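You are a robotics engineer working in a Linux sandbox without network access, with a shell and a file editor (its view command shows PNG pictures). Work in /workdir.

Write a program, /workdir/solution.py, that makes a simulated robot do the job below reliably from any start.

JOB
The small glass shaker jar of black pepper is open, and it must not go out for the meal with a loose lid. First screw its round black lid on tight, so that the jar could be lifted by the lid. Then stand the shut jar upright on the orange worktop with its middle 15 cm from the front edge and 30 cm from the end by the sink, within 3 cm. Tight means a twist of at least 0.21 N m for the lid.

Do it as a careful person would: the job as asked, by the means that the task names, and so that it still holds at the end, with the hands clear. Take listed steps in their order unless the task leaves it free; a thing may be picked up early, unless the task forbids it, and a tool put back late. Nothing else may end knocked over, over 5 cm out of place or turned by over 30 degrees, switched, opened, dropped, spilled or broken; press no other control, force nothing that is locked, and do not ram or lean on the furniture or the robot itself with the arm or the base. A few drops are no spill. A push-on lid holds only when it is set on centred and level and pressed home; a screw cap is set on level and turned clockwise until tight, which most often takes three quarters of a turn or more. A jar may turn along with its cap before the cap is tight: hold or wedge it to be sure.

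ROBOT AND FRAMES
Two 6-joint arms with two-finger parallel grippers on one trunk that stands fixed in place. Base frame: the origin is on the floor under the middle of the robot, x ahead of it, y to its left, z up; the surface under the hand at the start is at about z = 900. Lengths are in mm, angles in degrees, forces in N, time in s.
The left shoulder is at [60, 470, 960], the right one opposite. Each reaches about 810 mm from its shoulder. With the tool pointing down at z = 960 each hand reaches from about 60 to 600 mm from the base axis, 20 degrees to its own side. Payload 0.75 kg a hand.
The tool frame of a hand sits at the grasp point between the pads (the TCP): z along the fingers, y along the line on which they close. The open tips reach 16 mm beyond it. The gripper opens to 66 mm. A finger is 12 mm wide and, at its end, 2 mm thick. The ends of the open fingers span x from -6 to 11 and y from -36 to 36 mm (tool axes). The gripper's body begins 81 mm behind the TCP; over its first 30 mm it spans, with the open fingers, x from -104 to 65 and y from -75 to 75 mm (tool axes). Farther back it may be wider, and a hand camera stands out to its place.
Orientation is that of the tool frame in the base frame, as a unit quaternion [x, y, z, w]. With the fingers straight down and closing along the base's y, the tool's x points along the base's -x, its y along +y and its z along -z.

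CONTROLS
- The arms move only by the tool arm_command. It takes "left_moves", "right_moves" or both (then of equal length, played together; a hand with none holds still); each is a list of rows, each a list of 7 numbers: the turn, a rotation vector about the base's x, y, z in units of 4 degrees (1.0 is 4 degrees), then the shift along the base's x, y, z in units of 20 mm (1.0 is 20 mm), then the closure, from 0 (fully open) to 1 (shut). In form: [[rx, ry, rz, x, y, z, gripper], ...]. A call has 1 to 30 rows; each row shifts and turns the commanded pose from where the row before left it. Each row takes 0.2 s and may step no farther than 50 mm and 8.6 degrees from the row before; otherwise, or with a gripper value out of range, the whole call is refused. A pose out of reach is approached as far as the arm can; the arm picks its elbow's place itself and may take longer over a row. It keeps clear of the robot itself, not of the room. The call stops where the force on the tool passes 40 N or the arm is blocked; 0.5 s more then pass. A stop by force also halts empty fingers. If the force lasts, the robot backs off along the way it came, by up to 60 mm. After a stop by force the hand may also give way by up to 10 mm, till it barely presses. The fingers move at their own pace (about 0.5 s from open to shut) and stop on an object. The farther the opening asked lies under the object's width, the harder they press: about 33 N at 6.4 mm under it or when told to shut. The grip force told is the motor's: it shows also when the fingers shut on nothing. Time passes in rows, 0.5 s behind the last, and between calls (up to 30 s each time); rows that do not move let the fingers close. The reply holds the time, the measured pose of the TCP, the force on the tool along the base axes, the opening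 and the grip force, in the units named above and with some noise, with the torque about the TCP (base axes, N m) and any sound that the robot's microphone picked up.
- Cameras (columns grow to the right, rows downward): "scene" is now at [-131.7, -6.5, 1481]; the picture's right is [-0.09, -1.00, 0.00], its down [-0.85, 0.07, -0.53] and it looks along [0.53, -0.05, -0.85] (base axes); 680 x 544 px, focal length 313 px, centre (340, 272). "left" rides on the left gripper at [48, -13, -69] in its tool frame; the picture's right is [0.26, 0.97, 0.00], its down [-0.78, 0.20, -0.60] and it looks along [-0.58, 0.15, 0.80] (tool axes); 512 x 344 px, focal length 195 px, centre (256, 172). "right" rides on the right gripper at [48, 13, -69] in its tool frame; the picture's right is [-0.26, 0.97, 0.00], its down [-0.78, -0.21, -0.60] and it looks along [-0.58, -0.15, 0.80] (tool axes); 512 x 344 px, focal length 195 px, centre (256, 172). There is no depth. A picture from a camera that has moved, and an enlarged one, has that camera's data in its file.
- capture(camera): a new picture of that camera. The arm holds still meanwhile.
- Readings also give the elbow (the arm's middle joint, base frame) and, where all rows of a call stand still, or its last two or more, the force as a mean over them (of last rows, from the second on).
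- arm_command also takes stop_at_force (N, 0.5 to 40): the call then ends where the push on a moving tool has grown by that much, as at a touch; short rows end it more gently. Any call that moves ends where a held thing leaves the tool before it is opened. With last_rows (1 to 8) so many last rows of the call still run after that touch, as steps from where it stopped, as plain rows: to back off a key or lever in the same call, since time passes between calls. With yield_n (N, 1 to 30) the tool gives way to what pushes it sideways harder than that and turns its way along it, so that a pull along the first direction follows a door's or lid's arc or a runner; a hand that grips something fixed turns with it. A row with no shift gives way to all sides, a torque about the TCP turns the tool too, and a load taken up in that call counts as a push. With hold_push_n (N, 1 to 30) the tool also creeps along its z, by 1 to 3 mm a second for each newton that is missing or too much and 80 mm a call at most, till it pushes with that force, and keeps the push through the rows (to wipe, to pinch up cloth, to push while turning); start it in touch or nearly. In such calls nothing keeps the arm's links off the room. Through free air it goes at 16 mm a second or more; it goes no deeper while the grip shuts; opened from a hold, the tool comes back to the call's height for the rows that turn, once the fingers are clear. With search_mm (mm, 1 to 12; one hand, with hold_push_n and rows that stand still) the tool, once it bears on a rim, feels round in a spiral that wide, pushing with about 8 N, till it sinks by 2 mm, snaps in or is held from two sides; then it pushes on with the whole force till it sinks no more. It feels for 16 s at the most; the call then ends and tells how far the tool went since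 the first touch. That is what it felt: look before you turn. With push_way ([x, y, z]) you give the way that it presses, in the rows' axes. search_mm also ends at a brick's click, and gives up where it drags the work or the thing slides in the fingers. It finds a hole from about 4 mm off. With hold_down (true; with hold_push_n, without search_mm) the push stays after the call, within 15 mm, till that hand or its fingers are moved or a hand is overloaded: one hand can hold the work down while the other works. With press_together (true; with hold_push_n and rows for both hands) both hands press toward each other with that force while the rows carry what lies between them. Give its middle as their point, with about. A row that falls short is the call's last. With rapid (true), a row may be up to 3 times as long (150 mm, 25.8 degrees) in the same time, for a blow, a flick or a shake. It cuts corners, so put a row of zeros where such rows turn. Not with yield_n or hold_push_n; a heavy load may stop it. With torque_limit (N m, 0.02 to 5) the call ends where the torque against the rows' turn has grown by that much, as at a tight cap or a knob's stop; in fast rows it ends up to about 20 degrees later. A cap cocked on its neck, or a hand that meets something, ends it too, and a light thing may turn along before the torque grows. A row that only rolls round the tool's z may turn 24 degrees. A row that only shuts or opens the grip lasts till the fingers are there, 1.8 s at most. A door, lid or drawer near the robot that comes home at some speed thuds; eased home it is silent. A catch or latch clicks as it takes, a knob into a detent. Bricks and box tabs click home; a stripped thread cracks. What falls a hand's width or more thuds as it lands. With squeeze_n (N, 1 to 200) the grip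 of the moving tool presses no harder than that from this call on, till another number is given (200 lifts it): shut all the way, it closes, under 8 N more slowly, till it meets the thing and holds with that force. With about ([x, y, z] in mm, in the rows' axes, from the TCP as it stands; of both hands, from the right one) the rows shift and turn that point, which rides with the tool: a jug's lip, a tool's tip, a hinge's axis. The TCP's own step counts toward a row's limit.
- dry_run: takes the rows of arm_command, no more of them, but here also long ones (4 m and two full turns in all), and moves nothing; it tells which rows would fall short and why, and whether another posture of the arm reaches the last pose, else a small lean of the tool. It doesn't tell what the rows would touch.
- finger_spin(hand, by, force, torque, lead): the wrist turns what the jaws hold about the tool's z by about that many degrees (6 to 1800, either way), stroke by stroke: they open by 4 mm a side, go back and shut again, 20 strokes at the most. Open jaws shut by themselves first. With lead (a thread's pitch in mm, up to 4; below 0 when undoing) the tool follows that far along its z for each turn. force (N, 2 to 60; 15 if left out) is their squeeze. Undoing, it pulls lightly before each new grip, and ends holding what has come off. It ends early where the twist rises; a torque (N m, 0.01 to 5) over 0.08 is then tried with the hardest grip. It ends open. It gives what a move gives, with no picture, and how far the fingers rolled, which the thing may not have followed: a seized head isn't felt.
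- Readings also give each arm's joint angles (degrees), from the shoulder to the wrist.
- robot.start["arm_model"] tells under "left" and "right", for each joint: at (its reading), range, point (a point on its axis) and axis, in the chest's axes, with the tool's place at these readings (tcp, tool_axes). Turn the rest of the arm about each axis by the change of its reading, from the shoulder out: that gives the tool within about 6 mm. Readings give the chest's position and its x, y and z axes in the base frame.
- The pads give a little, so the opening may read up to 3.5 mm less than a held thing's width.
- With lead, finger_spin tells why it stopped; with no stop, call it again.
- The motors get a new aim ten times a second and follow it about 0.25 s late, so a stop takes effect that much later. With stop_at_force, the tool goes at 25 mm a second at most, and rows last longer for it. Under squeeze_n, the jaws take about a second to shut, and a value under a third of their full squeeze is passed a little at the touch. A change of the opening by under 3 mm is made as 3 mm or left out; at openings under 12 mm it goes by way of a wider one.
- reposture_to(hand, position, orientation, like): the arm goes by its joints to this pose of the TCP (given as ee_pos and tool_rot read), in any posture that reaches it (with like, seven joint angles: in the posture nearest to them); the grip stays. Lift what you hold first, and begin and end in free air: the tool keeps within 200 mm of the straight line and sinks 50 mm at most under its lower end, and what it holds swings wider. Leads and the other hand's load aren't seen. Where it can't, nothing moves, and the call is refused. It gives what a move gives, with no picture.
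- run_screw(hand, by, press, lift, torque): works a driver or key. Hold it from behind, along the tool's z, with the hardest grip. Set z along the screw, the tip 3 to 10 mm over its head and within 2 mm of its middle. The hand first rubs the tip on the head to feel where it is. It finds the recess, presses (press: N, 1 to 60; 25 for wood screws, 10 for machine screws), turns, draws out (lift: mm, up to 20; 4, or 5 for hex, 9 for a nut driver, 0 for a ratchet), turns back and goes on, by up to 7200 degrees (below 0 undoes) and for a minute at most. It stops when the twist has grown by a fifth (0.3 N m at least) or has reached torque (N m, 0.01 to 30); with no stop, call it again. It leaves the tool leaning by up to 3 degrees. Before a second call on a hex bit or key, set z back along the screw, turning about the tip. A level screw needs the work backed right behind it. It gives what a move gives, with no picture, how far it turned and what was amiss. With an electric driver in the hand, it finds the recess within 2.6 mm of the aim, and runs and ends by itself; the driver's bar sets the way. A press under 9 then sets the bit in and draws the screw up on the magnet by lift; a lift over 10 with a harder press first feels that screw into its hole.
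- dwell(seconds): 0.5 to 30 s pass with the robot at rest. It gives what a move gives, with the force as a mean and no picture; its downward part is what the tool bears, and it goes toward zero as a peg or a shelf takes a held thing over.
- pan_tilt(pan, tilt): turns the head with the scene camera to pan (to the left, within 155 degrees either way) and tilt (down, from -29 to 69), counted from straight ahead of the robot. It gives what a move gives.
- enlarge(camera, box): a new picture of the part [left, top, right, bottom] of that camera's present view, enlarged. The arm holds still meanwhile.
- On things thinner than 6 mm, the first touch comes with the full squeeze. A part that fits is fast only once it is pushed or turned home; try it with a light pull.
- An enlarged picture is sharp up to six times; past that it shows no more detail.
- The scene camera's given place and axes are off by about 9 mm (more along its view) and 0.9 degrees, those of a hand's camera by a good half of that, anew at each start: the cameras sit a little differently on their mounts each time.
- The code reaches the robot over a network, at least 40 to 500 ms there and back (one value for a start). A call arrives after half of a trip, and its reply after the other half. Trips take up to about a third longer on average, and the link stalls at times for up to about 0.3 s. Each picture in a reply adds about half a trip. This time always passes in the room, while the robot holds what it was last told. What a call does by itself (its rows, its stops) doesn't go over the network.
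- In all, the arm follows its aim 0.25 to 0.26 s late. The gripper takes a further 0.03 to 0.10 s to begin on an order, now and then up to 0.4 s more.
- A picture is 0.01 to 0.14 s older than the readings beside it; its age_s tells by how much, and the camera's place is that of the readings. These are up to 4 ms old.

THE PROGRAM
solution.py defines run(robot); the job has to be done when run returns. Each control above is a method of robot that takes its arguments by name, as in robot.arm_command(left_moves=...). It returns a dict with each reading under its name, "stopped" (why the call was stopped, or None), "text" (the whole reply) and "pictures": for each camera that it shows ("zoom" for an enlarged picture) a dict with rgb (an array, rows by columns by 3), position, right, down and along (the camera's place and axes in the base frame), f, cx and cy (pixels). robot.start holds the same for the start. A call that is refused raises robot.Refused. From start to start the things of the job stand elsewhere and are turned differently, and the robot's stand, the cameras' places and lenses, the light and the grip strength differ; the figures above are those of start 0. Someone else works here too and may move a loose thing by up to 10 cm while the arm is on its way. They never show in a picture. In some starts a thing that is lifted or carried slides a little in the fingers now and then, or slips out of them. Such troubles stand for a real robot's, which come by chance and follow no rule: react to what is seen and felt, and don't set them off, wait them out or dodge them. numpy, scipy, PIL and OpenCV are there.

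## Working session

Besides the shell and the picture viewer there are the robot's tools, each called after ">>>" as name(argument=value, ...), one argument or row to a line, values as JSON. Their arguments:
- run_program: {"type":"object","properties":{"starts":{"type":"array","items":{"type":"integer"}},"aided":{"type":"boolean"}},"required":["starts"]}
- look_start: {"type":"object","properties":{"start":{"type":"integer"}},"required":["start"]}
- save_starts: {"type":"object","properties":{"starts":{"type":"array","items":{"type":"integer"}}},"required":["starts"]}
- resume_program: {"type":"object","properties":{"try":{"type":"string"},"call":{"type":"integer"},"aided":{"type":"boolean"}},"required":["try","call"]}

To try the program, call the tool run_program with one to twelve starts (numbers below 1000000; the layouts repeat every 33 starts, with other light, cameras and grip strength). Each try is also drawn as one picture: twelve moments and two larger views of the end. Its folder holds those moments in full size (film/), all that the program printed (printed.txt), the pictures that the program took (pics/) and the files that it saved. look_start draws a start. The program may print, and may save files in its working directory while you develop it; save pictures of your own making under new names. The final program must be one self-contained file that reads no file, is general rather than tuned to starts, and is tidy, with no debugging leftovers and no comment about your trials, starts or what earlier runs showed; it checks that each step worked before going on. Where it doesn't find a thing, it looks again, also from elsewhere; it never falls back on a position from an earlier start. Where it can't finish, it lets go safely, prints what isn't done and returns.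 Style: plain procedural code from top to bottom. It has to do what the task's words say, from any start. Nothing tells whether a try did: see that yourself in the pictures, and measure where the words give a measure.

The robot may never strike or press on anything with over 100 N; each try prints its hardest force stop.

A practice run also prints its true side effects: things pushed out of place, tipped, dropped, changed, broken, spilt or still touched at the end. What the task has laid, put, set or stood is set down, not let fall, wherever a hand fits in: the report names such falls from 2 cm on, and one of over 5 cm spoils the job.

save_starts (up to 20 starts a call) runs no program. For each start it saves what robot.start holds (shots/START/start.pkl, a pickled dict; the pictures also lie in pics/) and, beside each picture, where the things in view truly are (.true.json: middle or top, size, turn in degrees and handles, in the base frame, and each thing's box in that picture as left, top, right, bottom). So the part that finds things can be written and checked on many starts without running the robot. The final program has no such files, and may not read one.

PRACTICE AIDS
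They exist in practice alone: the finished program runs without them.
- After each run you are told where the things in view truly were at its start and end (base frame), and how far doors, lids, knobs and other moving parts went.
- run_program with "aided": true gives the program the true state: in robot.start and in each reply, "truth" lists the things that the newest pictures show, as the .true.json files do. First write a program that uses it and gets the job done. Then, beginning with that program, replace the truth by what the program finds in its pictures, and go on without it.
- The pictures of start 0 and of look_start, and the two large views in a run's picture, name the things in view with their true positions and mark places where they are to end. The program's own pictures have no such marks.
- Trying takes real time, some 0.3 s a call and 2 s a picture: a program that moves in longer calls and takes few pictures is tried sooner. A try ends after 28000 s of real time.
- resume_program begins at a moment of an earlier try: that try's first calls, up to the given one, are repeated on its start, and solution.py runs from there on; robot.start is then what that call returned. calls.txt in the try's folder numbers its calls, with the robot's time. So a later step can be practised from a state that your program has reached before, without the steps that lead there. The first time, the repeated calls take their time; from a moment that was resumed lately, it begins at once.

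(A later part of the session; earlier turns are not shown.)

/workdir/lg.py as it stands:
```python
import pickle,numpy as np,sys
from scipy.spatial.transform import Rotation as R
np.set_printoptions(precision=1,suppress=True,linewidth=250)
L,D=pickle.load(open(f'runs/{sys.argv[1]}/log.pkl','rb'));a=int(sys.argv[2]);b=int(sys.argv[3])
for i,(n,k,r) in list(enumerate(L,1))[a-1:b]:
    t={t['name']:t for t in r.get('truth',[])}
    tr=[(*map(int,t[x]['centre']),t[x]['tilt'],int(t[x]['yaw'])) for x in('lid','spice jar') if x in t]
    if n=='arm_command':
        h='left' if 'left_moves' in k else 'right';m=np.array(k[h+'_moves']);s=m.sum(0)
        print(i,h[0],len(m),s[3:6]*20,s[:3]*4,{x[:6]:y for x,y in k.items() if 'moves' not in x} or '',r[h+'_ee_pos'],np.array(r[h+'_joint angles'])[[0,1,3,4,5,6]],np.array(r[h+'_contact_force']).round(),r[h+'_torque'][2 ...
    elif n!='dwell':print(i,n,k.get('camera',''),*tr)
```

>>> run_program(
  starts=[30,9,1,3,12,14,16,17],
  aided=true,
)

```text
start 30: the program ran to its end; ended at 826 s after 625 calls; force stops 0; side effects: none; picture: runs/026_start30/film.png
truly, at the start (base frame, mm): spice jar middle [357.0, 71.0, 950.0], turned -38.0 degrees; right end of the worktop top [660.0, -170.0, 900.0], turned -90.0 degrees; lid middle [330.0, -112.0, 909.0], turned -90.0 degrees; top right unit drawer middle [493.0, -250.0, 780.0], slid to 0.0 (shut 0.0, open 475.0); fork middle [620.0, -235.0, 911.0], turned -2.0 degrees; spoon middle [620.0, -285.0, 909.0], turned 3.0 degrees; mixing bowl middle [660.0, -80.0, 950.0], turned -90.0 degrees; steel cup middle [609.0, 291.0, 916.0], turned -90.0 degrees; wooden spoon middle [665.0, 105.0, 908.0], turned 10.0 degrees
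truly, at the end (base frame, mm): spice jar middle [357.0, 66.0, 950.0], turned -38.0 degrees; right end of the worktop top [660.0, -170.0, 900.0], turned -90.0 degrees; anchovy dish middle [579.0, 465.0, 911.0], turned -90.0 degrees; anchovy fillet middle [579.0, 459.0, 912.0], turned -93.0 degrees; olive middle [589.0, 378.0, 926.0], turned -11.0 degrees; gherkin bowl middle [585.0, 543.0, 920.0], turned -90.0 degrees; olive bowl middle [590.0, 360.0, 920.0], turned -90.0 degrees; olive middle [611.0, 358.0, 926.0], turned -93.0 degrees; garlic dish middle [650.0, 459.0, 956.0], turned -90.0 degrees; chilli sauce dish middle [642.0, 544.0, 957.0], turned -90.0 degrees; mayonnaise bowl middle [644.0, 415.0, 923.0], turned -90.0 degrees; onion bowl middle [651.0, 503.0, 923.0], turned -90.0 degrees; steel cup middle [609.0, 291.0, 916.0], turned -90.0 degrees; celery bowl middle [646.0, 593.0, 923.0], turned -90.0 degrees; mint bowl middle [663.0, 337.0, 920.0], turned -90.0 degrees; lid middle [357.0, 66.0, 996.0], turned 116.0 degrees
truly, parts that move: top right unit drawer slides from 0 (shut) to 475 (open) mm: 0 at the start, 0 to 0 on the way, 0 at the end; second right unit drawer slides from 0 (shut) to 475 (open) mm: 0 at the start, 0 to 0 on the way, 0 at the end
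166 Letting go and looking again: the lid was not found standing on the worktop
201 Letting go and looking again: the lid was not found standing on the worktop
236 Letting go and looking again: the lid was not found standing on the worktop
271 Letting go and looking again: the lid was not found standing on the worktop
306 Letting go and looking again: the lid was not found standing on the worktop
341 Letting go and looking again: the lid was not found standing on the worktop
376 Letting go and looking again: the lid was not found standing on the worktop
411 Letting go and looking again: the lid was not found standing on the worktop
446 Letting go and looking again: the lid was not found standing on the worktop
481 Letting go and looking again: the lid was not found standing on the worktop
516 Letting go and looking again: the lid was not found standing on the worktop
551 Letting go and looking again: the lid was not found standing on the worktop
586 Letting go and looking again: the lid was not found standing on the worktop
621 Letting go and looking again: the lid was not found standing on the worktop
625 Not done: the lid is not screwed tight, and the jar has not been stood at its place.

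start 9: the program ran to its end; ended at 909 s after 717 calls; force stops 0; side effects: none; picture: runs/026_start9/film.png
truly, at the start (base frame, mm): spice jar middle [471.0, 139.0, 950.0], turned 70.0 degrees; right end of the worktop top [710.0, -120.0, 900.0], turned -90.0 degrees; lid middle [380.0, 32.0, 909.0], turned -90.0 degrees; kitchen scale tare button middle [614.0, 885.0, 919.0], slid to -0.0 (shut 0.0, open 2.0); gherkin piece middle [634.0, 613.0, 931.0], turned 54.0 degrees; gherkin piece middle [629.0, 591.0, 929.0], turned -108.0 degrees; gherkin piece middle [647.0, 612.0, 930.0], turned 23.0 degrees; gherkin bowl middle [635.0, 593.0, 920.0], turned -90.0 degrees; teaspoon middle [640.0, 805.0, 907.0], turned -2.0 degrees; gherkin piece middle [645.0, 581.0, 926.0], turned -119.0 degrees; gherkin piece middle [654.0, 582.0, 932.0], turned -114.0 degrees; top right unit drawer middle [543.0, -200.0, 780.0], slid to 0.0 (shut 0.0, open 475.0); anchovy dish middle [629.0, 515.0, 911.0], turned -90.0 degrees; chilli sauce dish middle [692.0, 594.0, 957.0], turned -90.0 degrees; anchovy fillet middle [629.0, 509.0, 912.0], turned -93.0 degrees; celery bowl middle [696.0, 643.0, 923.0], turned -90.0 degrees
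truly, at the end (base frame, mm): spice jar middle [452.0, -139.0, 950.0], turned 14.0 degrees; right end of the worktop top [710.0, -120.0, 900.0], turned -90.0 degrees; lid middle [452.0, -139.0, 994.0], turned -41.0 degrees; anchovy dish middle [629.0, 515.0, 911.0], turned -90.0 degrees; anchovy fillet middle [629.0, 509.0, 912.0], turned -93.0 degrees; olive bowl middle [640.0, 410.0, 920.0], turned -90.0 degrees; gherkin bowl middle [635.0, 593.0, 920.0], turned -90.0 degrees; garlic dish middle [700.0, 510.0, 956.0], turned -90.0 degrees; steel cup middle [659.0, 341.0, 916.0], turned -90.0 degrees; chilli sauce dish middle [692.0, 594.0, 957.0], turned -90.0 degrees; mayonnaise bowl middle [694.0, 465.0, 923.0], turned -90.0 degrees; onion bowl middle [701.0, 553.0, 923.0], turned -90.0 degrees
truly, parts that move: kitchen scale tare button slides from 0 (shut) to 2 (open) mm: -0 at the start, -0 to -0 on the way, -0 at the end; top right unit drawer slides from 0 (shut) to 475 (open) mm: 0 at the start, 0 to 0 on the way, 0 at the end; second right unit drawer slides from 0 (shut) to 475 (open) mm: 0 at the start, 0 to 0 on the way, 0 at the end
243 Letting go and looking again: the lid was not found standing on the worktop
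278 Letting go and looking again: the lid was not found standing on the worktop
313 Letting go and looking again: the lid was not found standing on the worktop
348 Letting go and looking again: the lid was not found standing on the worktop
383 Letting go and looking again: the lid was not found standing on the worktop
418 Letting go and looking again: the lid was not found standing on the worktop
494 Letting go and looking again: the lid was not found standing on the worktop
607    # 607 arm_command ["right hand out of reach, approached as far as the arm can: row 1 (row 1: the arm can't take that pose from this posture; short by 8.0 mm and 0.0 degrees)"]
643 Letting go and looking again: the lid was not found standing on the worktop
678 Letting go and looking again: the lid was not found standing on the worktop
713 Letting go and looking again: the lid was not found standing on the worktop
717 Not done: the lid is not screwed tight, and the jar has not been stood at its place.

start 1: the program ran to its end; ended at 185 s after 166 calls; force stops 0; side effects: none; picture: runs/026_start1/film.png
truly, at the start (base frame, mm): spice jar middle [406.0, 64.0, 950.0], turned 158.0 degrees; right end of the worktop top [760.0, -70.0, 900.0], turned -90.0 degrees; lid middle [430.0, -14.0, 909.0], turned -90.0 degrees
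truly, at the end (base frame, mm): spice jar middle [406.0, 64.0, 950.0], turned 158.0 degrees; right end of the worktop top [760.0, -70.0, 900.0], turned -90.0 degrees; olive middle [679.0, 459.0, 927.0], turned -82.0 degrees; olive middle [689.0, 478.0, 926.0], turned -11.0 degrees; olive bowl middle [690.0, 460.0, 920.0], turned -90.0 degrees; anchovy dish middle [679.0, 565.0, 911.0], turned -90.0 degrees
truly, parts that move: top right unit drawer slides from 0 (shut) to 475 (open) mm: 0 at the start, 0 to 0 on the way, 0 at the end
27 Letting go and looking again: the left hand cannot get at the lid
36 Letting go and looking again: the left hand cannot get at the lid
45 Letting go and looking again: the left hand cannot get at the lid
54 Letting go and looking again: the left hand cannot get at the lid
63 Letting go and looking again: the left hand cannot get at the lid
72 Letting go and looking again: the left hand cannot get at the lid
81 Letting go and looking again: the left hand cannot get at the lid
90 Letting go and looking again: the left hand cannot get at the lid
99 Letting go and looking again: the left hand cannot get at the lid
108 Letting go and looking again: the left hand cannot get at the lid
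117 Letting go and looking again: the left hand cannot get at the lid
126 Letting go and looking again: the left hand cannot get at the lid
135 Letting go and looking again: the left hand cannot get at the lid
144 Letting go and looking again: the left hand cannot get at the lid
153 Letting go and looking again: the left hand cannot get at the lid
162 Letting go and looking again: the left hand cannot get at the lid
166 Not done: the lid is not screwed tight, and the jar has not been stood at its place.

start 3: the program ran to its end; ended at 291 s after 248 calls; force stops 0; side effects: none; picture: runs/026_start3/film.png
truly, at the start (base frame, mm): spice jar middle [314.0, 250.0, 950.0], turned 87.0 degrees; right end of the worktop top [660.0, 30.0, 900.0], turned -90.0 degrees; lid middle [330.0, 176.0, 909.0], turned -90.0 degrees; steel cup middle [609.0, 491.0, 916.0], turned -90.0 degrees; mixing bowl middle [660.0, 120.0, 950.0], turned -90.0 degrees
truly, at the end (base frame, mm): spice jar middle [403.0, 7.0, 950.0], turned 75.0 degrees; right end of the worktop top [660.0, 30.0, 900.0], turned -90.0 degrees; olive middle [589.0, 579.0, 926.0], turned -11.0 degrees; olive bowl middle [590.0, 560.0, 920.0], turned -90.0 degrees; steel cup middle [609.0, 491.0, 916.0], turned -90.0 degrees; anchovy dish middle [579.0, 665.0, 911.0], turned -90.0 degrees; anchovy fillet middle [579.0, 659.0, 912.0], turned -93.0 degrees; mint bowl middle [663.0, 537.0, 920.0], turned -90.0 degrees; mayonnaise bowl middle [644.0, 615.0, 923.0], turned -90.0 degrees; garlic dish middle [650.0, 660.0, 956.0], turned -90.0 degrees
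truly, parts that move: top right unit drawer slides from 0 (shut) to 475 (open) mm: 0 at the start, 0 to 0 on the way, 0 at the end; second right unit drawer slides from 0 (shut) to 475 (open) mm: 0 at the start, 0 to 0 on the way, 0 at the end
248 Done: the lid is tight and the jar stands at its place.

start 12: the program ran to its end; ended at 928 s after 815 calls; force stops 5, the hardest at 40 N; side effects: none; picture: runs/026_start12/film.png
truly, at the start (base frame, mm): spice jar middle [425.0, 175.0, 950.0], turned -64.0 degrees; right end of the worktop top [710.0, -120.0, 900.0], turned -90.0 degrees; lid middle [380.0, 69.0, 909.0], turned -90.0 degrees; olive middle [643.0, 387.0, 931.0], turned 0.0 degrees; olive middle [629.0, 409.0, 927.0], turned -82.0 degrees; steel cup middle [659.0, 341.0, 916.0], turned -90.0 degrees; olive bowl middle [640.0, 410.0, 920.0], turned -90.0 degrees; olive middle [639.0, 429.0, 926.0], turned -11.0 degrees; olive middle [648.0, 412.0, 921.0], turned -96.0 degrees; olive middle [661.0, 408.0, 926.0], turned -92.0 degrees; anchovy fillet middle [636.0, 502.0, 909.0], turned -93.0 degrees; anchovy fillet middle [634.0, 506.0, 914.0], turned -90.0 degrees; anchovy dish middle [629.0, 515.0, 911.0], turned -90.0 degrees; anchovy fillet middle [629.0, 509.0, 912.0], turned -93.0 degrees; top right unit drawer middle [543.0, -200.0, 780.0], slid to 0.0 (shut 0.0, open 475.0); anchovy fillet middle [633.0, 519.0, 913.0], turned -88.0 degrees
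truly, at the end (base frame, mm): spice jar middle [406.0, 183.0, 950.0], turned -68.0 degrees; right end of the worktop top [710.0, -120.0, 900.0], turned -90.0 degrees; lid middle [406.0, 183.0, 996.0], turned 33.0 degrees; steel cup middle [659.0, 341.0, 916.0], turned -90.0 degrees; olive middle [629.0, 409.0, 927.0], turned -82.0 degrees; mixing bowl middle [710.0, -30.0, 950.0], turned -90.0 degrees; wooden spoon middle [715.0, 155.0, 908.0], turned 10.0 degrees; olive bowl middle [640.0, 410.0, 920.0], turned -90.0 degrees; olive middle [639.0, 429.0, 926.0], turned -11.0 degrees
truly, parts that move: top right unit drawer slides from 0 (shut) to 475 (open) mm: 0 at the start, 0 to 0 on the way, 0 at the end; second right unit drawer slides from 0 (shut) to 475 (open) mm: 0 at the start, 0 to 0 on the way, 0 at the end
the arm can: row 1 (row 1: joint 6 at its end (1 is at the shoulder); short by 12.0 mm and 5.0 degrees)', 'stops so far: 5, the hardest at 40 N']
792    # 792 arm_command ['left hand out of reach, approached as far as the arm can: row 1 (row 1: joint 6 at its end (1 is at the shoulder); short by 13.0 mm and 5.0 degrees)', 'stops so far: 5, the hardest at 40 N']
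793    # 793 arm_command ['left hand out of reach, approached as far as the arm can: row 1 (row 1: joint 6 at its end (1 is at the shoulder); short by 13.0 mm and 5.0 degrees)', 'stops so far: 5, the hardest at 40 N']
794    # 794 arm_command ['left hand out of reach, approached as far as the arm can: row 1 (row 1: joint 6 at its end (1 is at the shoulder); short by 14.0 mm and 5.0 degrees)', 'stops so far: 5, the hardest at 40 N']
794 Letting go and looking again: the left hand did not get to its place
795    # 795 arm_command ['stops so far: 5, the hardest at 40 N']
796    # 796 arm_command ['stops so far: 5, the hardest at 40 N']
797    # 797 arm_command ['left hand out of reach, approached as far as the arm can: row 1 (row 1: joint 6 at its end (1 is at the shoulder); short by 20.0 mm and 7.0 degrees)', 'stops so far: 5, the hardest at 40 N']
798    # 798 arm_command ['stops so far: 5, the hardest at 40 N']
799    # 799 arm_command ['stops so far: 5, the hardest at 40 N']
800    # 800 arm_command ['stops so far: 5, the hardest at 40 N']
801    # 801 arm_command ['stops so far: 5, the hardest at 40 N']
802    # 802 arm_command ['stops so far: 5, the hardest at 40 N']
803    # 803 arm_command ['stops so far: 5, the hardest at 40 N']
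804    # 804 arm_command ['stops so far: 5, the hardest at 40 N']
805    # 805 arm_command ['stops so far: 5, the hardest at 40 N']
806    # 806 arm_command ['stops so far: 5, the hardest at 40 N']
807    # 807 arm_command ['stops so far: 5, the hardest at 40 N']
808    # 808 arm_command ['stops so far: 5, the hardest at 40 N']
809    # 809 arm_command ['stops so far: 5, the hardest at 40 N']
810    # 810 arm_command ['stops so far: 5, the hardest at 40 N']
811    # 811 arm_command ['stops so far: 5, the hardest at 40 N']
812    # 812 arm_command ['stops so far: 5, the hardest at 40 N']
813    # 813 arm_command ['stops so far: 5, the hardest at 40 N']
814    # 814 arm_command ['stops so far: 5, the hardest at 40 N']
815    # 815 arm_command ['stops so far: 5, the hardest at 40 N']
815 Not done: the lid is not screwed tight, and the jar has not been stood at its place.

start 14: the program ran to its end; ended at 1158 s after 736 calls; force stops 0; side effects: none; picture: runs/026_start14/film.png
truly, at the start (base frame, mm): spice jar middle [514.0, 109.0, 950.0], turned 122.0 degrees; right end of the worktop top [760.0, -70.0, 900.0], turned -90.0 degrees; lid middle [430.0, 93.0, 909.0], turned -90.0 degrees
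truly, at the end (base frame, mm): spice jar middle [496.0, -89.0, 950.0], turned 57.0 degrees; right end of the worktop top [760.0, -70.0, 900.0], turned -90.0 degrees; olive bowl middle [690.0, 460.0, 920.0], turned -90.0 degrees; anchovy dish middle [679.0, 565.0, 911.0], turned -90.0 degrees; lid middle [496.0, -89.0, 994.0], turned -66.0 degrees
truly, parts that move: top right unit drawer slides from 0 (shut) to 475 (open) mm: 0 at the start, 0 to 0 on the way, 0 at the end; second right unit drawer slides from 0 (shut) to 475 (open) mm: 0 at the start, 0 to 0 on the way, 0 at the end
254 Letting go and looking again: the lid was not found standing on the worktop
289 Letting go and looking again: the lid was not found standing on the worktop
452 Letting go and looking again: the lid was not found standing on the worktop
487 Letting go and looking again: the lid was not found standing on the worktop
522 Letting go and looking again: the lid was not found standing on the worktop
557 Letting go and looking again: the lid was not found standing on the worktop
592 Letting go and looking again: the lid was not found standing on the worktop
627 Letting go and looking again: the lid was not found standing on the worktop
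662 Letting go and looking again: the lid was not found standing on the worktop
697 Letting go and looking again: the lid was not found standing on the worktop
732 Letting go and looking again: the lid was not found standing on the worktop
736 Not done: the lid is not screwed tight, and the jar has not been stood at its place.

start 16: the program ran to its end; ended at 1053 s after 799 calls; force stops 0; side effects: none; picture: runs/026_start16/film.png
truly, at the start (base frame, mm): spice jar middle [320.0, 113.0, 950.0], turned -132.0 degrees; right end of the worktop top [660.0, -170.0, 900.0], turned -90.0 degrees; lid middle [330.0, 40.0, 909.0], turned -90.0 degrees; mixing bowl middle [660.0, -80.0, 950.0], turned -90.0 degrees; steel cup middle [609.0, 291.0, 916.0], turned -90.0 degrees; olive bowl middle [590.0, 360.0, 920.0], turned -90.0 degrees; top right unit drawer middle [493.0, -250.0, 780.0], slid to 0.0 (shut 0.0, open 475.0)
truly, at the end (base frame, mm): spice jar middle [404.0, -189.0, 950.0], turned 169.0 degrees; right end of the worktop top [660.0, -170.0, 900.0], turned -90.0 degrees; lid middle [404.0, -189.0, 994.0], turned 175.0 degrees; anchovy fillet middle [574.0, 476.0, 914.0], turned -90.0 degrees; anchovy dish middle [579.0, 465.0, 911.0], turned -90.0 degrees; anchovy fillet middle [579.0, 459.0, 912.0], turned -93.0 degrees; olive middle [589.0, 379.0, 926.0], turned -11.0 degrees; gherkin bowl middle [585.0, 543.0, 920.0], turned -90.0 degrees; olive bowl middle [590.0, 360.0, 920.0], turned -90.0 degrees; olive middle [611.0, 358.0, 926.0], turned -92.0 degrees; garlic dish middle [650.0, 460.0, 956.0], turned -90.0 degrees; chilli sauce dish middle [642.0, 544.0, 957.0], turned -90.0 degrees; mayonnaise bowl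 middle [644.0, 415.0, 923.0], turned -90.0 degrees; onion bowl middle [651.0, 503.0, 923.0], turned -90.0 degrees; steel cup middle [609.0, 291.0, 916.0], turned -90.0 degrees; celery bowl middle [646.0, 593.0, 923.0], turned -90.0 degrees
truly, parts that move: top right unit drawer slides from 0 (shut) to 475 (open) mm: 0 at the start, 0 to 0 on the way, 0 at the end; second right unit drawer slides from 0 (shut) to 475 (open) mm: 0 at the start, 0 to 0 on the way, 0 at the end
264 Letting go and looking again: the lid was not found standing on the worktop
458 Letting go and looking again: the lid was not found standing on the worktop
492 Letting go and looking again: the lid was not found standing on the worktop
526 Letting go and looking again: the lid was not found standing on the worktop
723 Letting go and looking again: the lid was not found standing on the worktop
759 Letting go and looking again: the lid was not found standing on the worktop
795 Letting go and looking again: the lid was not found standing on the worktop
799 Not done: the lid is not screwed tight, and the jar has not been stood at its place.

start 17: the program ran to its end; ended at 346 s after 275 calls; force stops 0; side effects: none; picture: runs/026_start17/film.png
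truly, at the start (base frame, mm): spice jar middle [432.0, 350.0, 950.0], turned -77.0 degrees; right end of the worktop top [710.0, 80.0, 900.0], turned -90.0 degrees; lid middle [380.0, 286.0, 909.0], turned -90.0 degrees; steel cup middle [659.0, 541.0, 916.0], turned -90.0 degrees; olive middle [629.0, 609.0, 927.0], turned -82.0 degrees; olive bowl middle [640.0, 610.0, 920.0], turned -90.0 degrees; olive middle [648.0, 612.0, 921.0], turned -96.0 degrees; olive middle [661.0, 608.0, 926.0], turned -92.0 degrees; wooden spoon middle [715.0, 355.0, 908.0], turned 10.0 degrees; mint bowl middle [713.0, 587.0, 920.0], turned -90.0 degrees
truly, at the end (base frame, mm): spice jar middle [454.0, 60.0, 950.0], turned -103.0 degrees; right end of the worktop top [710.0, 80.0, 900.0], turned -90.0 degrees; steel cup middle [659.0, 541.0, 916.0], turned -90.0 degrees; olive bowl middle [640.0, 610.0, 920.0], turned -90.0 degrees; olive middle [639.0, 629.0, 926.0], turned -11.0 degrees; olive middle [661.0, 608.0, 926.0], turned -92.0 degrees; anchovy dish middle [629.0, 715.0, 911.0], turned -90.0 degrees; mint bowl middle [713.0, 587.0, 920.0], turned -90.0 degrees; lid middle [454.0, 60.0, 994.0], turned -56.0 degrees
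truly, parts that move: top right unit drawer slides from 0 (shut) to 475 (open) mm: 0 at the start, 0 to 0 on the way, 0 at the end; second right unit drawer slides from 0 (shut) to 475 (open) mm: 0 at the start, 0 to 0 on the way, 0 at the end; right middle cupboard door turns from 0 (shut) to 108 (open) degrees: 0 at the start, 0 to 0 on the way, 0 at the end
271    # 271 arm_command ['left hand out of reach, approached as far as the arm can: row 3 (row 3: the arm is stretched; short by 21.0 mm and 0.0 degrees)']
275 Done: the lid is tight and the jar stands at its place.
```

```bash
cd /workdir && python3 ev.py 026
```

```text
026_start1 166 err [-94. 164.] lidz 909.0 maxtilt 0 F21 tw [] low [] FAIL
      27 Letting go and looking again: the left hand cannot get at the lid
      36 Letting go and looking again: the left hand cannot get at the lid
      45 Letting go and looking again: the left hand cannot get at the lid
      54 Letting go and looking again: the left hand cannot get at the lid
      63 Letting go and looking again: the left hand cannot get at the lid
026_start3 248 err [3. 7.] lidz 994.0 maxtilt 1 F30 tw [['0.38', '0.49', '0.59']] low [' [-0.5  0.2 -0.6]'] DONE
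      46 SLID lid [ 3.7  6.8 -0.4] tilt 4
026_start9 717 err [ 2. 11.] lidz 994.0 maxtilt 4 F34 tw [['0.36', '0.42', '0.48'], ['0.39', '0.56', '0.49'], ['0.66', '0.67']] low [' [-0.2  0.1 -0.7]'] FAIL
      167 SLID lid [-21.4  11.8  -4.6] tilt 0
      174 SLID lid [21.3 -9.5  3. ] tilt 2
      175 SLID lid [-20.4   9.7  -2.8] tilt 2
      243 Letting go and looking again: the lid was not found standing on the worktop
      278 Letting go and looking again: the lid was not found standing on the worktop
      313 Letting go and looking again: the lid was not found standing on the worktop
      348 Letting go and looking again: the lid was not found standing on the worktop
      383 Letting go and looking again: the lid was not found standing on the worktop
      450 SLID lid [-21.5  12.   -4.7] tilt 0
      529 SLID lid [ 23.9 -10.6   0.5] tilt 0
026_start12 815 err [-44. 333.] lidz 996.0 maxtilt 3 F31 tw [] low [' [-1.2  0.5 -3.8]'] FAIL
      146 Letting go and looking again: the left hand did not get to its place
      189 Letting go and looking again: the left hand did not get to its place
      200 FELL spice jar [425. 174. 954.]->[426. 175. 950.] tilt 0
      241 Letting go and looking again: the left hand did not get to its place
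      252 FELL spice jar [424. 174. 955.]->[424. 174. 950.] tilt 0
      256 The right hand is not clear: the right arm was stopped on its way (stopped in row 2 (right hand): the force on the tool passed its limit at 40 N (the readings are from after the stop); the commanded pose is now the measured one)
      292 Letting go and looking again: the left hand did not get to its place
      673 FELL spice jar [408. 179. 954.]->[408. 179. 950.] tilt 0
026_start14 736 err [-4. 11.] lidz 994.0 maxtilt 6 F35 tw [['0.32', '0.40', '0.51'], ['0.38', '0.48', '0.67']] low [' [-0.7 -0.3 -3. ]'] FAIL
      254 Letting go and looking again: the lid was not found standing on the worktop
      289 Letting go and looking again: the lid was not found standing on the worktop
      344 FELL spice jar [413. 134. 954.]->[413. 131. 950.] tilt 0
      369 SLID spice jar [ 8.5 -0.7 10. ] tilt 0
      452 Letting go and looking again: the lid was not found standing on the worktop
      487 Letting go and looking again: the lid was not found standing on the worktop
      522 Letting go and looking again: the lid was not found standing on the worktop
026_start16 799 err [ 4. 11.] lidz 994.0 maxtilt 2 F32 tw [['0.34', '0.44', '0.45'], ['0.24', '0.52', '0.70'], ['0.64', '0.55']] low [' [-0.3  0.  -2. ]'] FAIL
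      264 Letting go and looking again: the lid was not found standing on the worktop
      351 SLID lid [ 0.3  1.4 -3.7] tilt 1
      351 SLID spice jar [ 0.2  0.6 -3.8] tilt 1
      458 Letting go and looking again: the lid was not found standing on the worktop
      492 Letting go and looking again: the lid was not found standing on the worktop
      526 Letting go and looking again: the lid was not found standing on the worktop
      618 SLID spice jar [ 0.2  0.2 -4. ] tilt 1
      723 Letting go and looking again: the lid was not found standing on the worktop
026_start17 275 err [ 4. 10.] lidz 994.0 maxtilt 2 F28 tw [['0.38', '0.45', '0.56']] low [' [-0.6 -0.1 -3.7]'] DONE
      99 SLID spice jar [-1.1 -1.  11.8] tilt 1
      217 FELL spice jar [373. 196. 956.]->[373. 196. 950.] tilt 0
026_start30 625 err [-43. 266.] lidz 996.0 maxtilt 5 F30 tw [['0.09', '0.97', '1.65']] low [' [ 0.1  1.2 -4.5]'] FAIL
      131 FELL spice jar [358.  70. 955.]->[357.  66. 950.] tilt 0
      166 Letting go and looking again: the lid was not found standing on the worktop
      201 Letting go and looking again: the lid was not found standing on the worktop
      236 Letting go and looking again: the lid was not found standing on the worktop
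      271 Letting go and looking again: the lid was not found standing on the worktop
      306 Letting go and looking again: the lid was not found standing on the worktop
```

```bash
cd /workdir && python3 lg.py 026_start30 88 131 | cut -c1-200 | awk 'NR<=12 || NR>=19'; echo; python3 lg.py 026_start12 112 147 | cut -c1-200; grep -n "out of reach\|stopped" runs/026_start12/notes.txt | head -5 | cut -c1-300
```

```text
89 capture right (357, 71, 997, 0, -81) (357, 71, 950, 0, -38)
90 enlarge scene (357, 71, 997, 0, -81) (357, 71, 950, 0, -38)
91 r 4 [ 10.2  43.  -28.1] [-0.4 -0.8 -0.9]  [345.6, 19.4, 966.3] [  46.    26.4  106.7  119.5   50.6 -142.1] [ -9. -12.   3.] 0.41 65.9 (357, 71, 997, 0, -81) (357, 71, 950, 0, -38) 
92 r 1 [-4.5 -2.9  8.6] [ 0.3 -0.8 -0.2]  [344.0, 19.0, 961.4] [  46.3   26.6  107.2  120.3   50.1 -143. ] [12. 10. -7.] 0.36 65.9 (357, 71, 997, 0, -81) (357, 71, 950, 0, -38) 
93 r 1 [ 0.7  2.  12.9] [ 1.3 -0.8  0.8]  [341.6, 19.4, 966.9] [  46.4   25.9  107.2  119.6   50.4 -142.4] [-2. -1. -8.] -0.32 65.9 (357, 71, 997, 0, -81) (357, 71, 950, 0, -38) 
95 capture right (357, 71, 997, 0, -81) (357, 71, 950, 0, -38)
96 enlarge scene (357, 71, 997, 0, -81) (357, 71, 950, 0, -38)
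97 r 4 [  5.7  51.7 -21.6] [-1.1  0.7 -1. ]  [347.5, 70.0, 965.4] [  50.6   32.1   96.8  122.    45.5 -141.4] [ -8. -13.   4.] 0.37 65.9 (357, 71, 997, 0, -81) (357, 71, 950, 0, -38) 
98 r 1 [-1.6  1.2 -6.8] [-0.6  0.2  0.2]  [347.0, 72.6, 958.7] [  50.8   33.    96.3  121.9   45.2 -141.4] [-11. -14.   3.] 0.07 65.9 (357, 71, 997, 0, -81) (357, 71, 950, 0, -38) 
99 r 1 [-3.2 -4.1  8.5] [ 0.7 -0.1  0.3]  [346.3, 71.6, 956.0] [  50.8   33.    96.6  121.9   45.2 -141.2] [ 9. 11. -2.] -0.22 65.9 (357, 71, 997, 0, -81) (357, 71, 950, 0, -38) 
100 r 1 [ 0.1 -0.7  2.8] [ 0.2 -0.5  0.1]  [345.0, 70.8, 955.3] [  50.8   33.    96.8  121.9   45.5 -141.7] [10. 12. -4.] -0.41 65.9 (357, 71, 997, 0, -81) (357, 71, 950, 0, -38) 
101 r 1 [3.8 2.6 8.9] [ 1.   0.1 -0.6]  [346.1, 70.9, 955.0] [  50.8   33.    96.8  122.1   45.2 -141.2] [-1. -2. -9.] 0.12 65.9 (357, 71, 997, 0, -81) (357, 71, 950, 0, -38) 
109 enlarge scene (360, 71, 1001, 1, -81) (359, 71, 954, 1, -38)
110 l 3 [ -6.2  -1.  -34.8] [-2.7 -0.8 -0.1]  [358.4, 67.0, 1019.1] [ 53.9  30.6  53.4  -1.3  96.2 138. ] [ 14. -22.   6.] 0.0 65.9 (360, 71, 1001, 1, -81) (359, 71, 954, 1, -38) 
111 l 1 [2.8 2.2 6.1] [-0.6 -1.3 -0.5]  [360.3, 68.7, 1024.7] [ 53.8  29.5  54.3  -1.6  95.1 137.4] [ 13. -19.   6.] 0.04 65.9 (360, 71, 1002, 1, -81) (359, 71, 954, 1, -38) 
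112 l 2 [ -2.7  -2.1 -19.4] [-0.2  0.4  0.5]  [359.2, 68.3, 1006.0] [ 53.8  29.   58.7  -1.3  91.3 137.8] [ 15. -19.   6.] -0.01 65.9 (360, 71, 1002, 1, -81) (360, 71, 955, 1, -38) 
113 l 3 [0. 0. 0.] [0. 0. 0.] {'squeez': 10} [358.8, 69.1, 1006.5] [ 53.8  28.6  59.3  -1.3  90.9 137.8] [ 1. -1.  0.] 0.0 38.6 (359, 71, 1003, 1, -81) (359, 72, 955, 1, -38) 
114 l 3 [0. 0. 0.] [0. 0. 0.] {'squeez': 200} [358.7, 69.1, 1006.7] [ 53.9  28.6  59.3  -1.4  90.9 137.9] [ 10. -14.   3.] -0.02 38.0 (359, 71, 1003, 1, -81) (359, 72, 955, 1, -38) 
115 l 2 [0. 0. 0.] [  0.5  -0.  -15. ] {'hold_p': 3} [358.8, 69.3, 1006.6] [ 53.7  28.4  59.6  -1.   90.6 123.4] [ 14. -18.   8.] 0.1 38.0 (359, 71, 1003, 0, -95) (359, 72, 956, 0, -38) 
116 l 2 [0. 0. 0.] [  0.5  -0.  -15. ] {'hold_p': 3} [359.1, 69.5, 1006.4] [ 53.4  28.3  59.8  -0.3  90.4 108.3] [-1.  2.  1.] 0.09 38.0 (359, 72, 1003, 0, -110) (359, 71, 956, 0, -38) 
117 l 2 [0. 0. 0.] [  0.5  -0.  -15. ] {'hold_p': 3} [359.0, 70.0, 1006.6] [53.1 28.3 59.8  0.3 90.5 92.9] [ 4. -5.  5.] 0.11 38.0 (359, 72, 1003, 1, -125) (358, 71, 956, 1, -38) 
118 l 2 [0. 0. 0.] [  0.5  -0.  -15. ] {'hold_p': 3} [359.0, 70.1, 1006.6] [53.  28.3 59.8  0.5 90.5 77.8] [ 5. -6.  7.] 0.09 38.0 (358, 72, 1003, 1, -140) (358, 71, 956, 1, -38) 
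119 l 2 [0. 0. 0.] [  0.5  -0.  -15. ] {'hold_p': 3} [358.9, 70.1, 1006.4] [52.9 28.4 59.6  0.8 90.7 62.8] [-8. 10. -1.] 0.1 38.0 (358, 72, 1003, 1, -155) (358, 71, 956, 1, -38) 
120 l 2 [0. 0. 0.] [  0.5  -0.  -15. ] {'hold_p': 3} [358.8, 69.8, 1006.0] [52.9 28.6 59.4  0.8 90.9 47.9] [-7.  9.  1.] 0.07 38.0 (358, 72, 1002, 1, -170) (358, 71, 956, 1, -38) 
121 l 2 [0. 0. 0.] [  0.5  -0.  -15. ] {'hold_p': 3} [358.4, 69.5, 1004.8] [53.  28.9 59.1  0.8 91.2 33.1] [-9. 13.  2.] 0.09 38.0 (358, 72, 1001, 2, 175) (358, 71, 955, 2, -38) 
122 l 2 [0. 0. 0.] [  0.5  -0.  -15. ] {'hold_p': 3} [358.4, 69.1, 1003.7] [53.1 29.1 58.9  0.7 91.5 17.9] [ 1. -2. 11.] 0.09 38.0 (358, 72, 1000, 2, 160) (358, 71, 954, 2, -38) 
123 l 2 [0. 0. 0.] [  0.5  -0.  -15. ] {'hold_p': 3} [358.2, 69.0, 1003.0] [53.3 29.4 58.5  0.3 91.9  3.3] [-4.  6.  6.] 0.08 38.0 (358, 72, 999, 2, 145) (358, 71, 953, 2, -38) 
124 l 2 [0. 0. 0.] [  0.5  -0.  -15. ] {'hold_p': 3} [357.8, 68.2, 1001.9] [ 53.6  29.7  58.3  -0.4  92.1 -11.5] [-1.  1. 13.] 0.09 38.0 (358, 72, 998, 2, 130) (358, 70, 952, 2, -38) 
125 l 2 [0. 0. 0.] [  0.5  -0.  -15. ] {'hold_p': 3} [358.3, 68.0, 1001.6] [ 53.6  30.1  57.7  -0.6  92.6 -23.2] [-9. 12.  4.] 0.96 38.0 (358, 72, 998, 2, 119) (358, 70, 952, 2, -38) 
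126 l 2 [0. 0. 0.] [ 0.2 -0.  -5. ] {'hold_p': 3} [359.7, 67.7, 1001.3] [ 53.5  30.1  57.7  -0.6  92.3 -25.6] [-6.  8.  6.] 1.64 38.0 (359, 72, 998, 4, 116) (360, 68, 952, 4, -38) 
127 l 3 [0. 0. 0.] [0. 0. 0.] {'squeez': 200} [362.1, 69.8, 1001.1] [ 53.3  30.1  57.7  -0.9  92.3 -28.4] [1. 3. 9.] 0.91 48.1 (358, 73, 997, 5, 116) (358, 69, 952, 5, -38) 
128 l 3 [0. 0. 0.] [0. 0. 0.] {'squeez': 200} [363.7, 71.3, 1001.3] [ 53.2  30.2  57.5  -1.2  92.6 -29.8] [ 2.  4. 10.] 0.55 65.9 (356, 74, 997, 5, 117) (356, 70, 952, 5, -38) 
129 l 6 [ 1.3 -0.5 60. ] [-0.1  0.1  0.1]  [360.5, 69.0, 1049.1] [ 53.7  34.3  41.5  -1.4 106.5 -32. ] [-15.  21. -12.] 0.03 65.9 (359, 73, 999, 4, 116) (358, 69, 953, 4, -38) 
130 l 16 [-33.  398.9  81.5] [ -3.   -3.8 109.4]  [328.5, 466.4, 1128.1] [  1.4 -16.2  94.1  -0.9 101.6  24.5] [ 0. -0. -8.] 0.01 65.9 (359, 73, 1000, 4, 116) (358, 70, 955, 4, -38) 
131 r 3 [0. 0. 0.] [0. 0. 0.] {'squeez': 200} [347.7, 72.1, 964.8] [  50.7   32.3   96.1  121.2   45.  -141.1] [-2. -1. -5.] -0.29 46.8 (357, 66, 996, 0, 116) (357, 66, 950, 0, -38) 

112 l 1 [-1.1 -1.7  7.3] [-0.3 -1.6 -1.2]  [423.8, 172.8, 1023.2] [ 39.3  22.3  66.2  -0.2  91.2 142.6] [10. -7. -1.] 0.03 65.9 (426, 175, 998, 0, -143) (426, 176, 950, 0, -64) 
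113 l 2 [  2.3   1.3 -17.7] [-0.9 -0.2  1.2]  [426.2, 173.3, 1009.3] [ 39.   21.5  70.2   0.   86.6 142.9] [ 18. -15.   5.] -0.03 65.9 (426, 176, 998, 0, -143) (426, 176, 950, 0, -64) 
114 l 1 [ -3.7  -2.4 -13.6] [ 1.6  1.7 -0.7]  [422.2, 173.9, 1004.1] [ 39.3  21.5  71.2   0.   86.5 142.9] [10. -8.  5.] 0.01 65.9 (426, 176, 998, 0, -143) (426, 176, 950, 0, -64) 
115 l 1 [ 6.1 -1.6  5.7] [-0.4 -1.1  0.1]  [424.9, 172.1, 1010.9] [ 39.3  21.4  69.8  -0.2  86.9 142.9] [-11.  10.  -7.] -0.03 65.9 (426, 176, 998, 0, -143) (426, 176, 950, 0, -64) 
116 l 1 [-0.3  2.2 -9.5] [0.2 1.  0.3]  [425.1, 172.3, 1009.2] [ 39.2  21.5  70.2   0.   86.5 143. ] [ 4. -3.  7.] -0.03 65.9 (426, 176, 998, 0, -143) (426, 176, 950, 0, -64) 
117 l 1 [ 0.4 -0.7  0.6] [ 0.4  0.3 -0.4]  [424.0, 173.2, 1006.0] [ 39.2  21.8  70.3   0.   87.  142.6] [-16.  12.  -7.] 0.04 65.9 (426, 176, 998, 0, -143) (426, 176, 950, 0, -64) 
118 l 3 [0. 0. 0.] [0. 0. 0.] {'squeez': 10} [424.9, 173.7, 1005.9] [ 39.1  22.   69.9   0.   87.3 142.5] [-10.   8.  -1.] -0.03 38.5 (426, 176, 998, 0, -143) (426, 176, 950, 0, -64) 
119 l 3 [0. 0. 0.] [0. 0. 0.] {'squeez': 200} [424.9, 173.7, 1005.9] [ 39.1  22.   69.9   0.   87.3 142.5] [-12.  10.  -1.] 0.02 38.1 (426, 176, 998, 0, -143) (426, 176, 950, 0, -64) 
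120 l 2 [0. 0. 0.] [  0.2  -0.1 -15. ] {'hold_p': 3} [425.4, 173.5, 1005.7] [ 39.1  22.   69.9   0.   87.2 127.7] [ 1. -1.  9.] 0.05 38.1 (426, 176, 997, 0, -158) (426, 176, 950, 0, -64) 
121 l 2 [0. 0. 0.] [  0.2  -0.1 -15. ] {'hold_p': 3} [425.7, 173.5, 1005.7] [ 39.1  22.   70.    0.   87.  113. ] [10. -8. 17.] 0.05 38.1 (426, 176, 997, 0, -173) (426, 176, 950, 0, -64) 
122 l 2 [0. 0. 0.] [  0.2  -0.1 -15. ] {'hold_p': 3} [425.5, 173.9, 1005.7] [38.9 22.1 69.9  0.3 87.2 98. ] [-14.  11.   0.] 0.07 38.1 (426, 176, 997, 1, 172) (426, 176, 950, 0, -64) 
123 l 2 [0. 0. 0.] [  0.2  -0.1 -15. ] {'hold_p': 3} [425.7, 173.9, 1005.5] [38.8 22.1 69.9  0.5 87.2 82.5] [-3.  2.  6.] 0.05 38.1 (426, 176, 997, 1, 157) (426, 176, 950, 0, -64) 
124 l 2 [0. 0. 0.] [  0.2  -0.1 -15. ] {'hold_p': 3} [425.8, 173.8, 1005.3] [38.7 22.1 69.9  0.7 87.2 67.4] [ 7. -6. 16.] 0.07 38.1 (426, 176, 997, 1, 142) (426, 176, 950, 0, -64) 
125 l 2 [0. 0. 0.] [  0.2  -0.1 -15. ] {'hold_p': 3} [425.6, 173.9, 1005.2] [38.7 22.2 69.7  0.7 87.4 52.6] [-13.  11.  -1.] 0.09 38.1 (426, 176, 997, 1, 127) (426, 176, 950, 0, -64) 
126 l 2 [0. 0. 0.] [  0.2  -0.1 -15. ] {'hold_p': 3} [425.6, 173.5, 1004.7] [38.7 22.3 69.7  0.7 87.5 37.8] [-6.  5.  5.] 0.06 38.1 (426, 176, 996, 1, 112) (426, 176, 950, 0, -64) 
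127 l 2 [0. 0. 0.] [  0.2  -0.1 -15. ] {'hold_p': 3} [425.7, 173.4, 1004.4] [38.7 22.3 69.7  0.7 87.4 22.9] [ 6. -5. 19.] 0.07 38.1 (426, 176, 996, 1, 98) (426, 176, 950, 0, -64) 
128 l 2 [0. 0. 0.] [  0.2  -0.1 -15. ] {'hold_p': 3} [425.6, 173.5, 1004.4] [38.8 22.3 69.7  0.6 87.5  8. ] [-12.  10.  -1.] 0.13 38.1 (426, 176, 996, 1, 83) (426, 176, 950, 0, -64) 
129 l 2 [0. 0. 0.] [  0.2  -0.1 -15. ] {'hold_p': 3} [425.6, 173.5, 1004.3] [38.9 22.4 69.6  0.3 87.6 -7.1] [-3.  2.  8.] 0.06 38.1 (426, 176, 996, 0, 67) (426, 176, 950, 0, -64) 
130 l 2 [0. 0. 0.] [  0.2  -0.1 -15. ] {'hold_p': 3} [425.6, 173.4, 1004.1] [ 39.   22.5  69.6   0.1  87.6 -22. ] [-4.  4.  8.] 0.05 38.1 (426, 176, 996, 0, 52) (426, 176, 950, 0, -64) 
131 l 2 [0. 0. 0.] [  0.2  -0.1 -15. ] {'hold_p': 3} [425.7, 173.2, 1003.9] [ 39.1  22.5  69.6  -0.1  87.6 -36.9] [-0.  0. 13.] 0.09 38.1 (426, 176, 996, 0, 37) (426, 176, 950, 0, -64) 
132 l 3 [0. 0. 0.] [0. 0. 0.] {'squeez': 200} [425.6, 173.3, 1003.9] [ 39.1  22.5  69.6  -0.1  87.6 -37. ] [ 6. -7.  4.] -0.01 47.0 (426, 176, 996, 0, 37) (426, 176, 950, 0, -64) 
133 l 3 [0. 0. 0.] [0. 0. 0.] {'squeez': 200} [425.2, 173.3, 1003.7] [ 39.1  22.5  69.7  -0.1  87.5 -37. ] [ 2. -1.  1.] -0.04 65.9 (426, 176, 996, 0, 37) (426, 176, 950, 0, -64) 
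134 l 7 [-0.2 -0.2 69.9] [-0.7 -1.   0. ]  [424.8, 173.5, 1062.5] [ 39.1  23.3  57.1  -0.1  99.3 -37.5] [-17.  14. -10.] -0.04 65.9 (426, 176, 996, 0, 37) (426, 176, 950, 0, -64) 
135 l 26 [ 0.1 -0.3  8.6] [   2.1   -1.2 -179.7]  [425.7, 173.1, 1068.9] [  39.    24.6   53.8    0.1  102.1 -174.9] [-15.  14. -10.] 0.05 65.9 (426, 176, 996, 0, 37) (426, 176, 950, 0, -64) 
137 capture left (426, 176, 996, 0, 37) (426, 176, 950, 0, -64)
138 enlarge scene (426, 176, 996, 0, 37) (426, 176, 950, 0, -64)
139 l 7 [ -0.4   0.2 -43.4] [ -0.7  -1.4 -42.3]  [425.9, 172.3, 1068.4] [  39.1   24.8   53.6    0.1  102.2 -175.1] [-18.  15. -11.] 0.01 65.9 (426, 176, 996, 0, 37) (426, 176, 950, 0, -64) 
140 l 7 [ -0.6   0.9 -42.8] [ -0.8  -1.5 -42.2]  [425.9, 170.7, 1068.2] [  39.4   24.8   53.5   -0.2  101.9 -175.1] [ 5. -5.  7.] 0.01 65.9 (426, 176, 996, 0, 37) (426, 176, 950, 0, -64) 
141 l 6 [ -0.6   2.5 -42.6] [ -0.7  -1.1 -41.8]  [425.4, 169.9, 1067.6] [  39.5   24.8   53.6   -0.2  101.9 -175.1] [ 4. -3.  5.] 0.01 65.9 (426, 176, 996, 0, 37) (426, 176, 950, 0, -64) 
142 l 6 [ -0.1   3.3 -42. ] [ -0.7  -1.1 -41.7]  [424.6, 169.4, 1067.2] [  39.6   24.8   53.7   -0.2  101.9 -175.1] [ 6. -4.  8.] 0.02 65.9 (426, 176, 996, 0, 37) (426, 176, 950, 0, -64) 
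143 l 6 [  0.7   3.8 -41.6] [ -0.8  -1.2 -41.6]  [424.2, 168.7, 1066.1] [  39.7   24.8   53.9   -0.2  101.7 -175.1] [ 8. -5.  8.] 0.0 65.9 (426, 176, 996, 0, 37) (426, 176, 950, 0, -64) 
144 l 6 [  1.1   4.5 -40.5] [ -0.9  -1.3 -41.6]  [423.6, 167.5, 1064.6] [  40.    24.9   54.2   -0.4  101.4 -175.1] [ 8. -6.  8.] 0.02 65.9 (426, 176, 996, 0, 37) (426, 176, 950, 0, -64) 
145 l 6 [  1.7   5.7 -39. ] [ -1.   -1.1 -41.3]  [423.0, 166.9, 1063.0] [  40.    24.9   54.5   -0.4  101.2 -175.1] [ 8. -7.  7.] 0.01 65.9 (426, 176, 996, 0, 37) (426, 176, 950, 0, -64) 
146 l 6 [  2.3   6.3 -37.4] [ -1.2  -1.1 -41.1]  [421.9, 165.6, 1062.8] [  40.2   24.9   54.5   -0.4  101.2 -175.1] [ 7. -5.  6.] -0.05 65.9 (426, 176, 996, 0, 37) (426, 176, 950, 0, -64) 
147 l 3 [0. 0. 0.] [0. 0. 0.] {'squeez': 200} [422.3, 165.4, 1059.8] [  40.2   24.9   55.1   -0.4  100.7 -175.1] [ 8. -6.  6.] -0.02 47.0 (426, 176, 996, 0, 37) (426, 176, 950, 0, -64) 
70:135    # 135 arm_command ['left hand out of reach, approached as far as the arm can: row 21 (row 21: joint 6 at its end (1 is at the shoulder); short by 1.0 mm and 7.0 degrees)']
73:139    # 139 arm_command ['left hand out of reach, approached as far as the arm can: row 1 (row 1: joint 6 at its end (1 is at the shoulder); short by 7.0 mm and 6.0 degrees)']
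74:140    # 140 arm_command ['left hand out of reach, approached as far as the arm can: row 1 (row 1: joint 6 at its end (1 is at the shoulder); short by 5.0 mm and 6.0 degrees)']
75:141    # 141 arm_command ['left hand out of reach, approached as far as the arm can: row 1 (row 1: joint 6 at its end (1 is at the shoulder); short by 6.0 mm and 7.0 degrees)']
76:142    # 142 arm_command ['left hand out of reach, approached as far as the arm can: row 1 (row 1: joint 6 at its end (1 is at the shoulder); short by 7.0 mm and 7.0 degrees)']
```

```bash
cd /workdir && for s in 9 14 16 30; do grep -B1 "lid_sits" runs/026_start$s/notes.txt | grep -v "^--" | cut -c1-200 | head -14 | tail -12 | paste - - | awk '{$2="";print}' | sed 's/lid_sits.*->//' ; echo; done
```

```text
81  [view0] LID [466.4 128. 990.2] (0.70 6 6 0) -> ([466.5 128. 988.2 -0.4 0.8 1. ] 0.80) [ 0. -0. -2.] 1.000 [(471, 139, 997, 0, -75), (471, 139, 950, 0, 70)] 81  True
138  [view0] LID [415.4 158.9 990.2] (0.70 6 6 0) -> ([415.4 158.9 988.2 -0.7 0.9 1. ] 0.73) [-0. 0.1 -2. ] 1.000 [(419, 169, 997, 0, -78), (419, 169, 950, 0, 66)] 138  True
215  [view0] LID [413.6 159.9 990.2] (0.70 6 6 0) -> ([410.1 159. 988.4 1.3 -7.1 1. ] 0.72) [-3.5 -1. -1.8] 1.000 [(417, 170, 995, 0, 14), (417, 170, 950, 0, 66)] 215  False
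250  [view0] LID [413.6 159.9 990.2] (0.70 6 6 0) -> ([410.3 159. 988.2 1.3 -6.9 1. ] 0.71) [-3.3 -0.9 -2. ] 1.000 [(417, 170, 995, 0, 14), (417, 170, 950, 0, 66)] 250  False
285  [view0] LID [413.6 159.9 990.2] (0.70 6 6 0) -> ([410.3 159. 988.2 1.4 -7.1 1. ] 0.70) [-3.3 -0.9 -2. ] 1.000 [(417, 170, 995, 0, 14), (417, 170, 950, 0, 66)] 285  False
320  [view0] LID [413.5 159.9 990.2] (0.70 6 6 0) -> ([409.9 158.9 988.6 1.4 -7. 1. ] 0.71) [-3.7 -1. -1.6] 1.000 [(417, 170, 995, 0, 14), (417, 170, 950, 0, 66)] 320  False

84  [view0] LID [507.3 116. 990.2] (0.70 6 6 0) -> ([507.2 116. 988.4 -0.3 0.9 1. ] 0.80) [-0.1 0. -1.8] 1.000 [(514, 109, 997, 0, -91), (514, 109, 950, 0, 122)] 84  True
140  [view0] LID [411.3 152.7 990.2] (0.70 6 6 0) -> ([411.1 152.7 988.5 -0.3 0.7 1. ] 0.77) [-0.2 0. -1.7] 1.000 [(418, 147, 997, 0, -94), (418, 147, 950, 0, 119)] 140  True
226  [view0] LID [409.7 149.2 990.2] (0.70 6 6 0) -> ([406.4 148.4 988.4 2.1 -7.1 1. ] 0.74) [-3.2 -0.8 -1.8] 1.000 [(417, 143, 995, 0, -3), (417, 143, 950, 0, 114)] 226  False
261  [view0] LID [409.6 149.2 990.2] (0.70 6 6 0) -> ([405.9 148.2 988.9 2. -7.1 1. ] 0.76) [-3.8 -1. -1.3] 1.000 [(417, 143, 995, 0, -3), (417, 143, 950, 0, 114)] 261  False
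296  [view0] LID [409.6 149.2 990.2] (0.70 6 6 0) -> ([407.1 148.6 987.8 1.8 -6.1 1. ] 0.74) [-2.5 -0.6 -2.4] 1.000 [(417, 143, 995, 0, -3), (417, 143, 950, 0, 114)] 296  True
351  [view0] LID [402.5 136.4 990.2] (0.70 6 6 0) -> ([402.1 136.3 988.6 1.8 -6.8 1. ] 0.77) [-0.4 -0.1 -1.6] 1.000 [(412, 131, 995, 0, -46), (412, 131, 950, 0, 77)] 351  True

91  [view0] LID [326.9 125.5 990.2] (0.70 6 6 0) -> ([326.8 125.5 988.3 -0.2 -0. 1. ] 0.76) [-0.1 -0. -1.9] 1.000 [(320, 113, 997, 0, 145), (320, 113, 950, 0, -132)] 91  True
170  [view0] LID [328.4 127.5 990.2] (0.70 6 6 0) -> ([327.5 127.3 986.6 1.5 -4.6 1. ] 0.69) [-0.9 -0.1 -3.6] 1.000 [(322, 115, 995, 0, -123), (322, 115, 950, 0, -132)] 170  True
237  [view0] LID [ 415.4 -177.5 990.2] (0.70 6 6 0) -> ([ 410.6 -175.9 990. -2.3 -6.8 1. ] 0.68) [-4.8 1.6 -0.2] 1.000 [(406, -191, 995, 0, -147), (406, -191, 950, 0, -157)] 237  False
271  [view0] LID [ 415.4 -177.5 990.2] (0.70 6 6 0) -> ([ 411.1 -176. 989.4 -1.7 -5.1 1. ] 0.69) [-4.3 1.4 -0.8] 1.000 [(406, -191, 995, 0, -147), (406, -191, 950, 0, -157)] 271  True
325  [view0] LID [319. 77.1 990.2] (0.70 6 6 0) -> ([318.6 77.1 986. 0.7 -3.4 1. ] 0.70) [-0.3 0. -4.2] 1.000 [(312, 65, 995, 0, -121), (312, 65, 950, 0, -131)] 325  True
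365  [view0] LID [316.1 71.2 990.2] (0.70 6 6 0) -> ([315.7 71.2 986.3 1.1 -5.6 1. ] 0.70) [-0.4 0. -3.9] 1.000 [(309, 59, 994, 0, -143), (309, 59, 950, 0, -149)] 365  True

78  [view0] LID [339.4 69.9 990.2] (0.70 6 6 0) -> ([339.2 69.9 988.4 -0.4 0.5 1. ] 0.74) [-0.2 -0. -1.8] 1.000 [(357, 71, 997, 0, -81), (357, 71, 950, 0, -38)] 78  True
138  [view0] LID [337.9 65. 990.2] (0.70 6 6 0) -> ([337.4 65. 989. 0.8 -7. 1. ] 0.69) [-0.4 -0. -1.2] 1.000 [(357, 66, 996, 0, 116), (357, 66, 950, 0, -38)] 138  False
173  [view0] LID [340.6 65.3 990.2] (0.70 6 6 0) -> ([336.6 64.8 989.9 0.9 -7.3 1. ] 0.70) [-4. -0.5 -0.3] 1.000 [(357, 66, 996, 0, 116), (357, 66, 950, 0, -38)] 173  False
208  [view0] LID [340.6 65.3 990.2] (0.70 6 6 0) -> ([336.1 64.8 990.4 1. -7.6 1. ] 0.70) [-4.5 -0.5 0.2] 1.000 [(357, 66, 996, 0, 116), (357, 66, 950, 0, -38)] 208  False
243  [view0] LID [340.6 65.3 990.2] (0.70 6 6 0) -> ([336.6 64.9 989.9 0.9 -7.2 1. ] 0.70) [-4. -0.5 -0.3] 1.000 [(357, 66, 996, 0, 116), (357, 66, 950, 0, -38)] 243  False
278  [view0] LID [340.6 65.3 990.2] (0.70 6 6 0) -> ([336.6 64.8 989.9 0.9 -7.2 1. ] 0.70) [-4. -0.5 -0.3] 1.000 [(357, 66, 996, 0, 116), (357, 66, 950, 0, -38)] 278  False
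```

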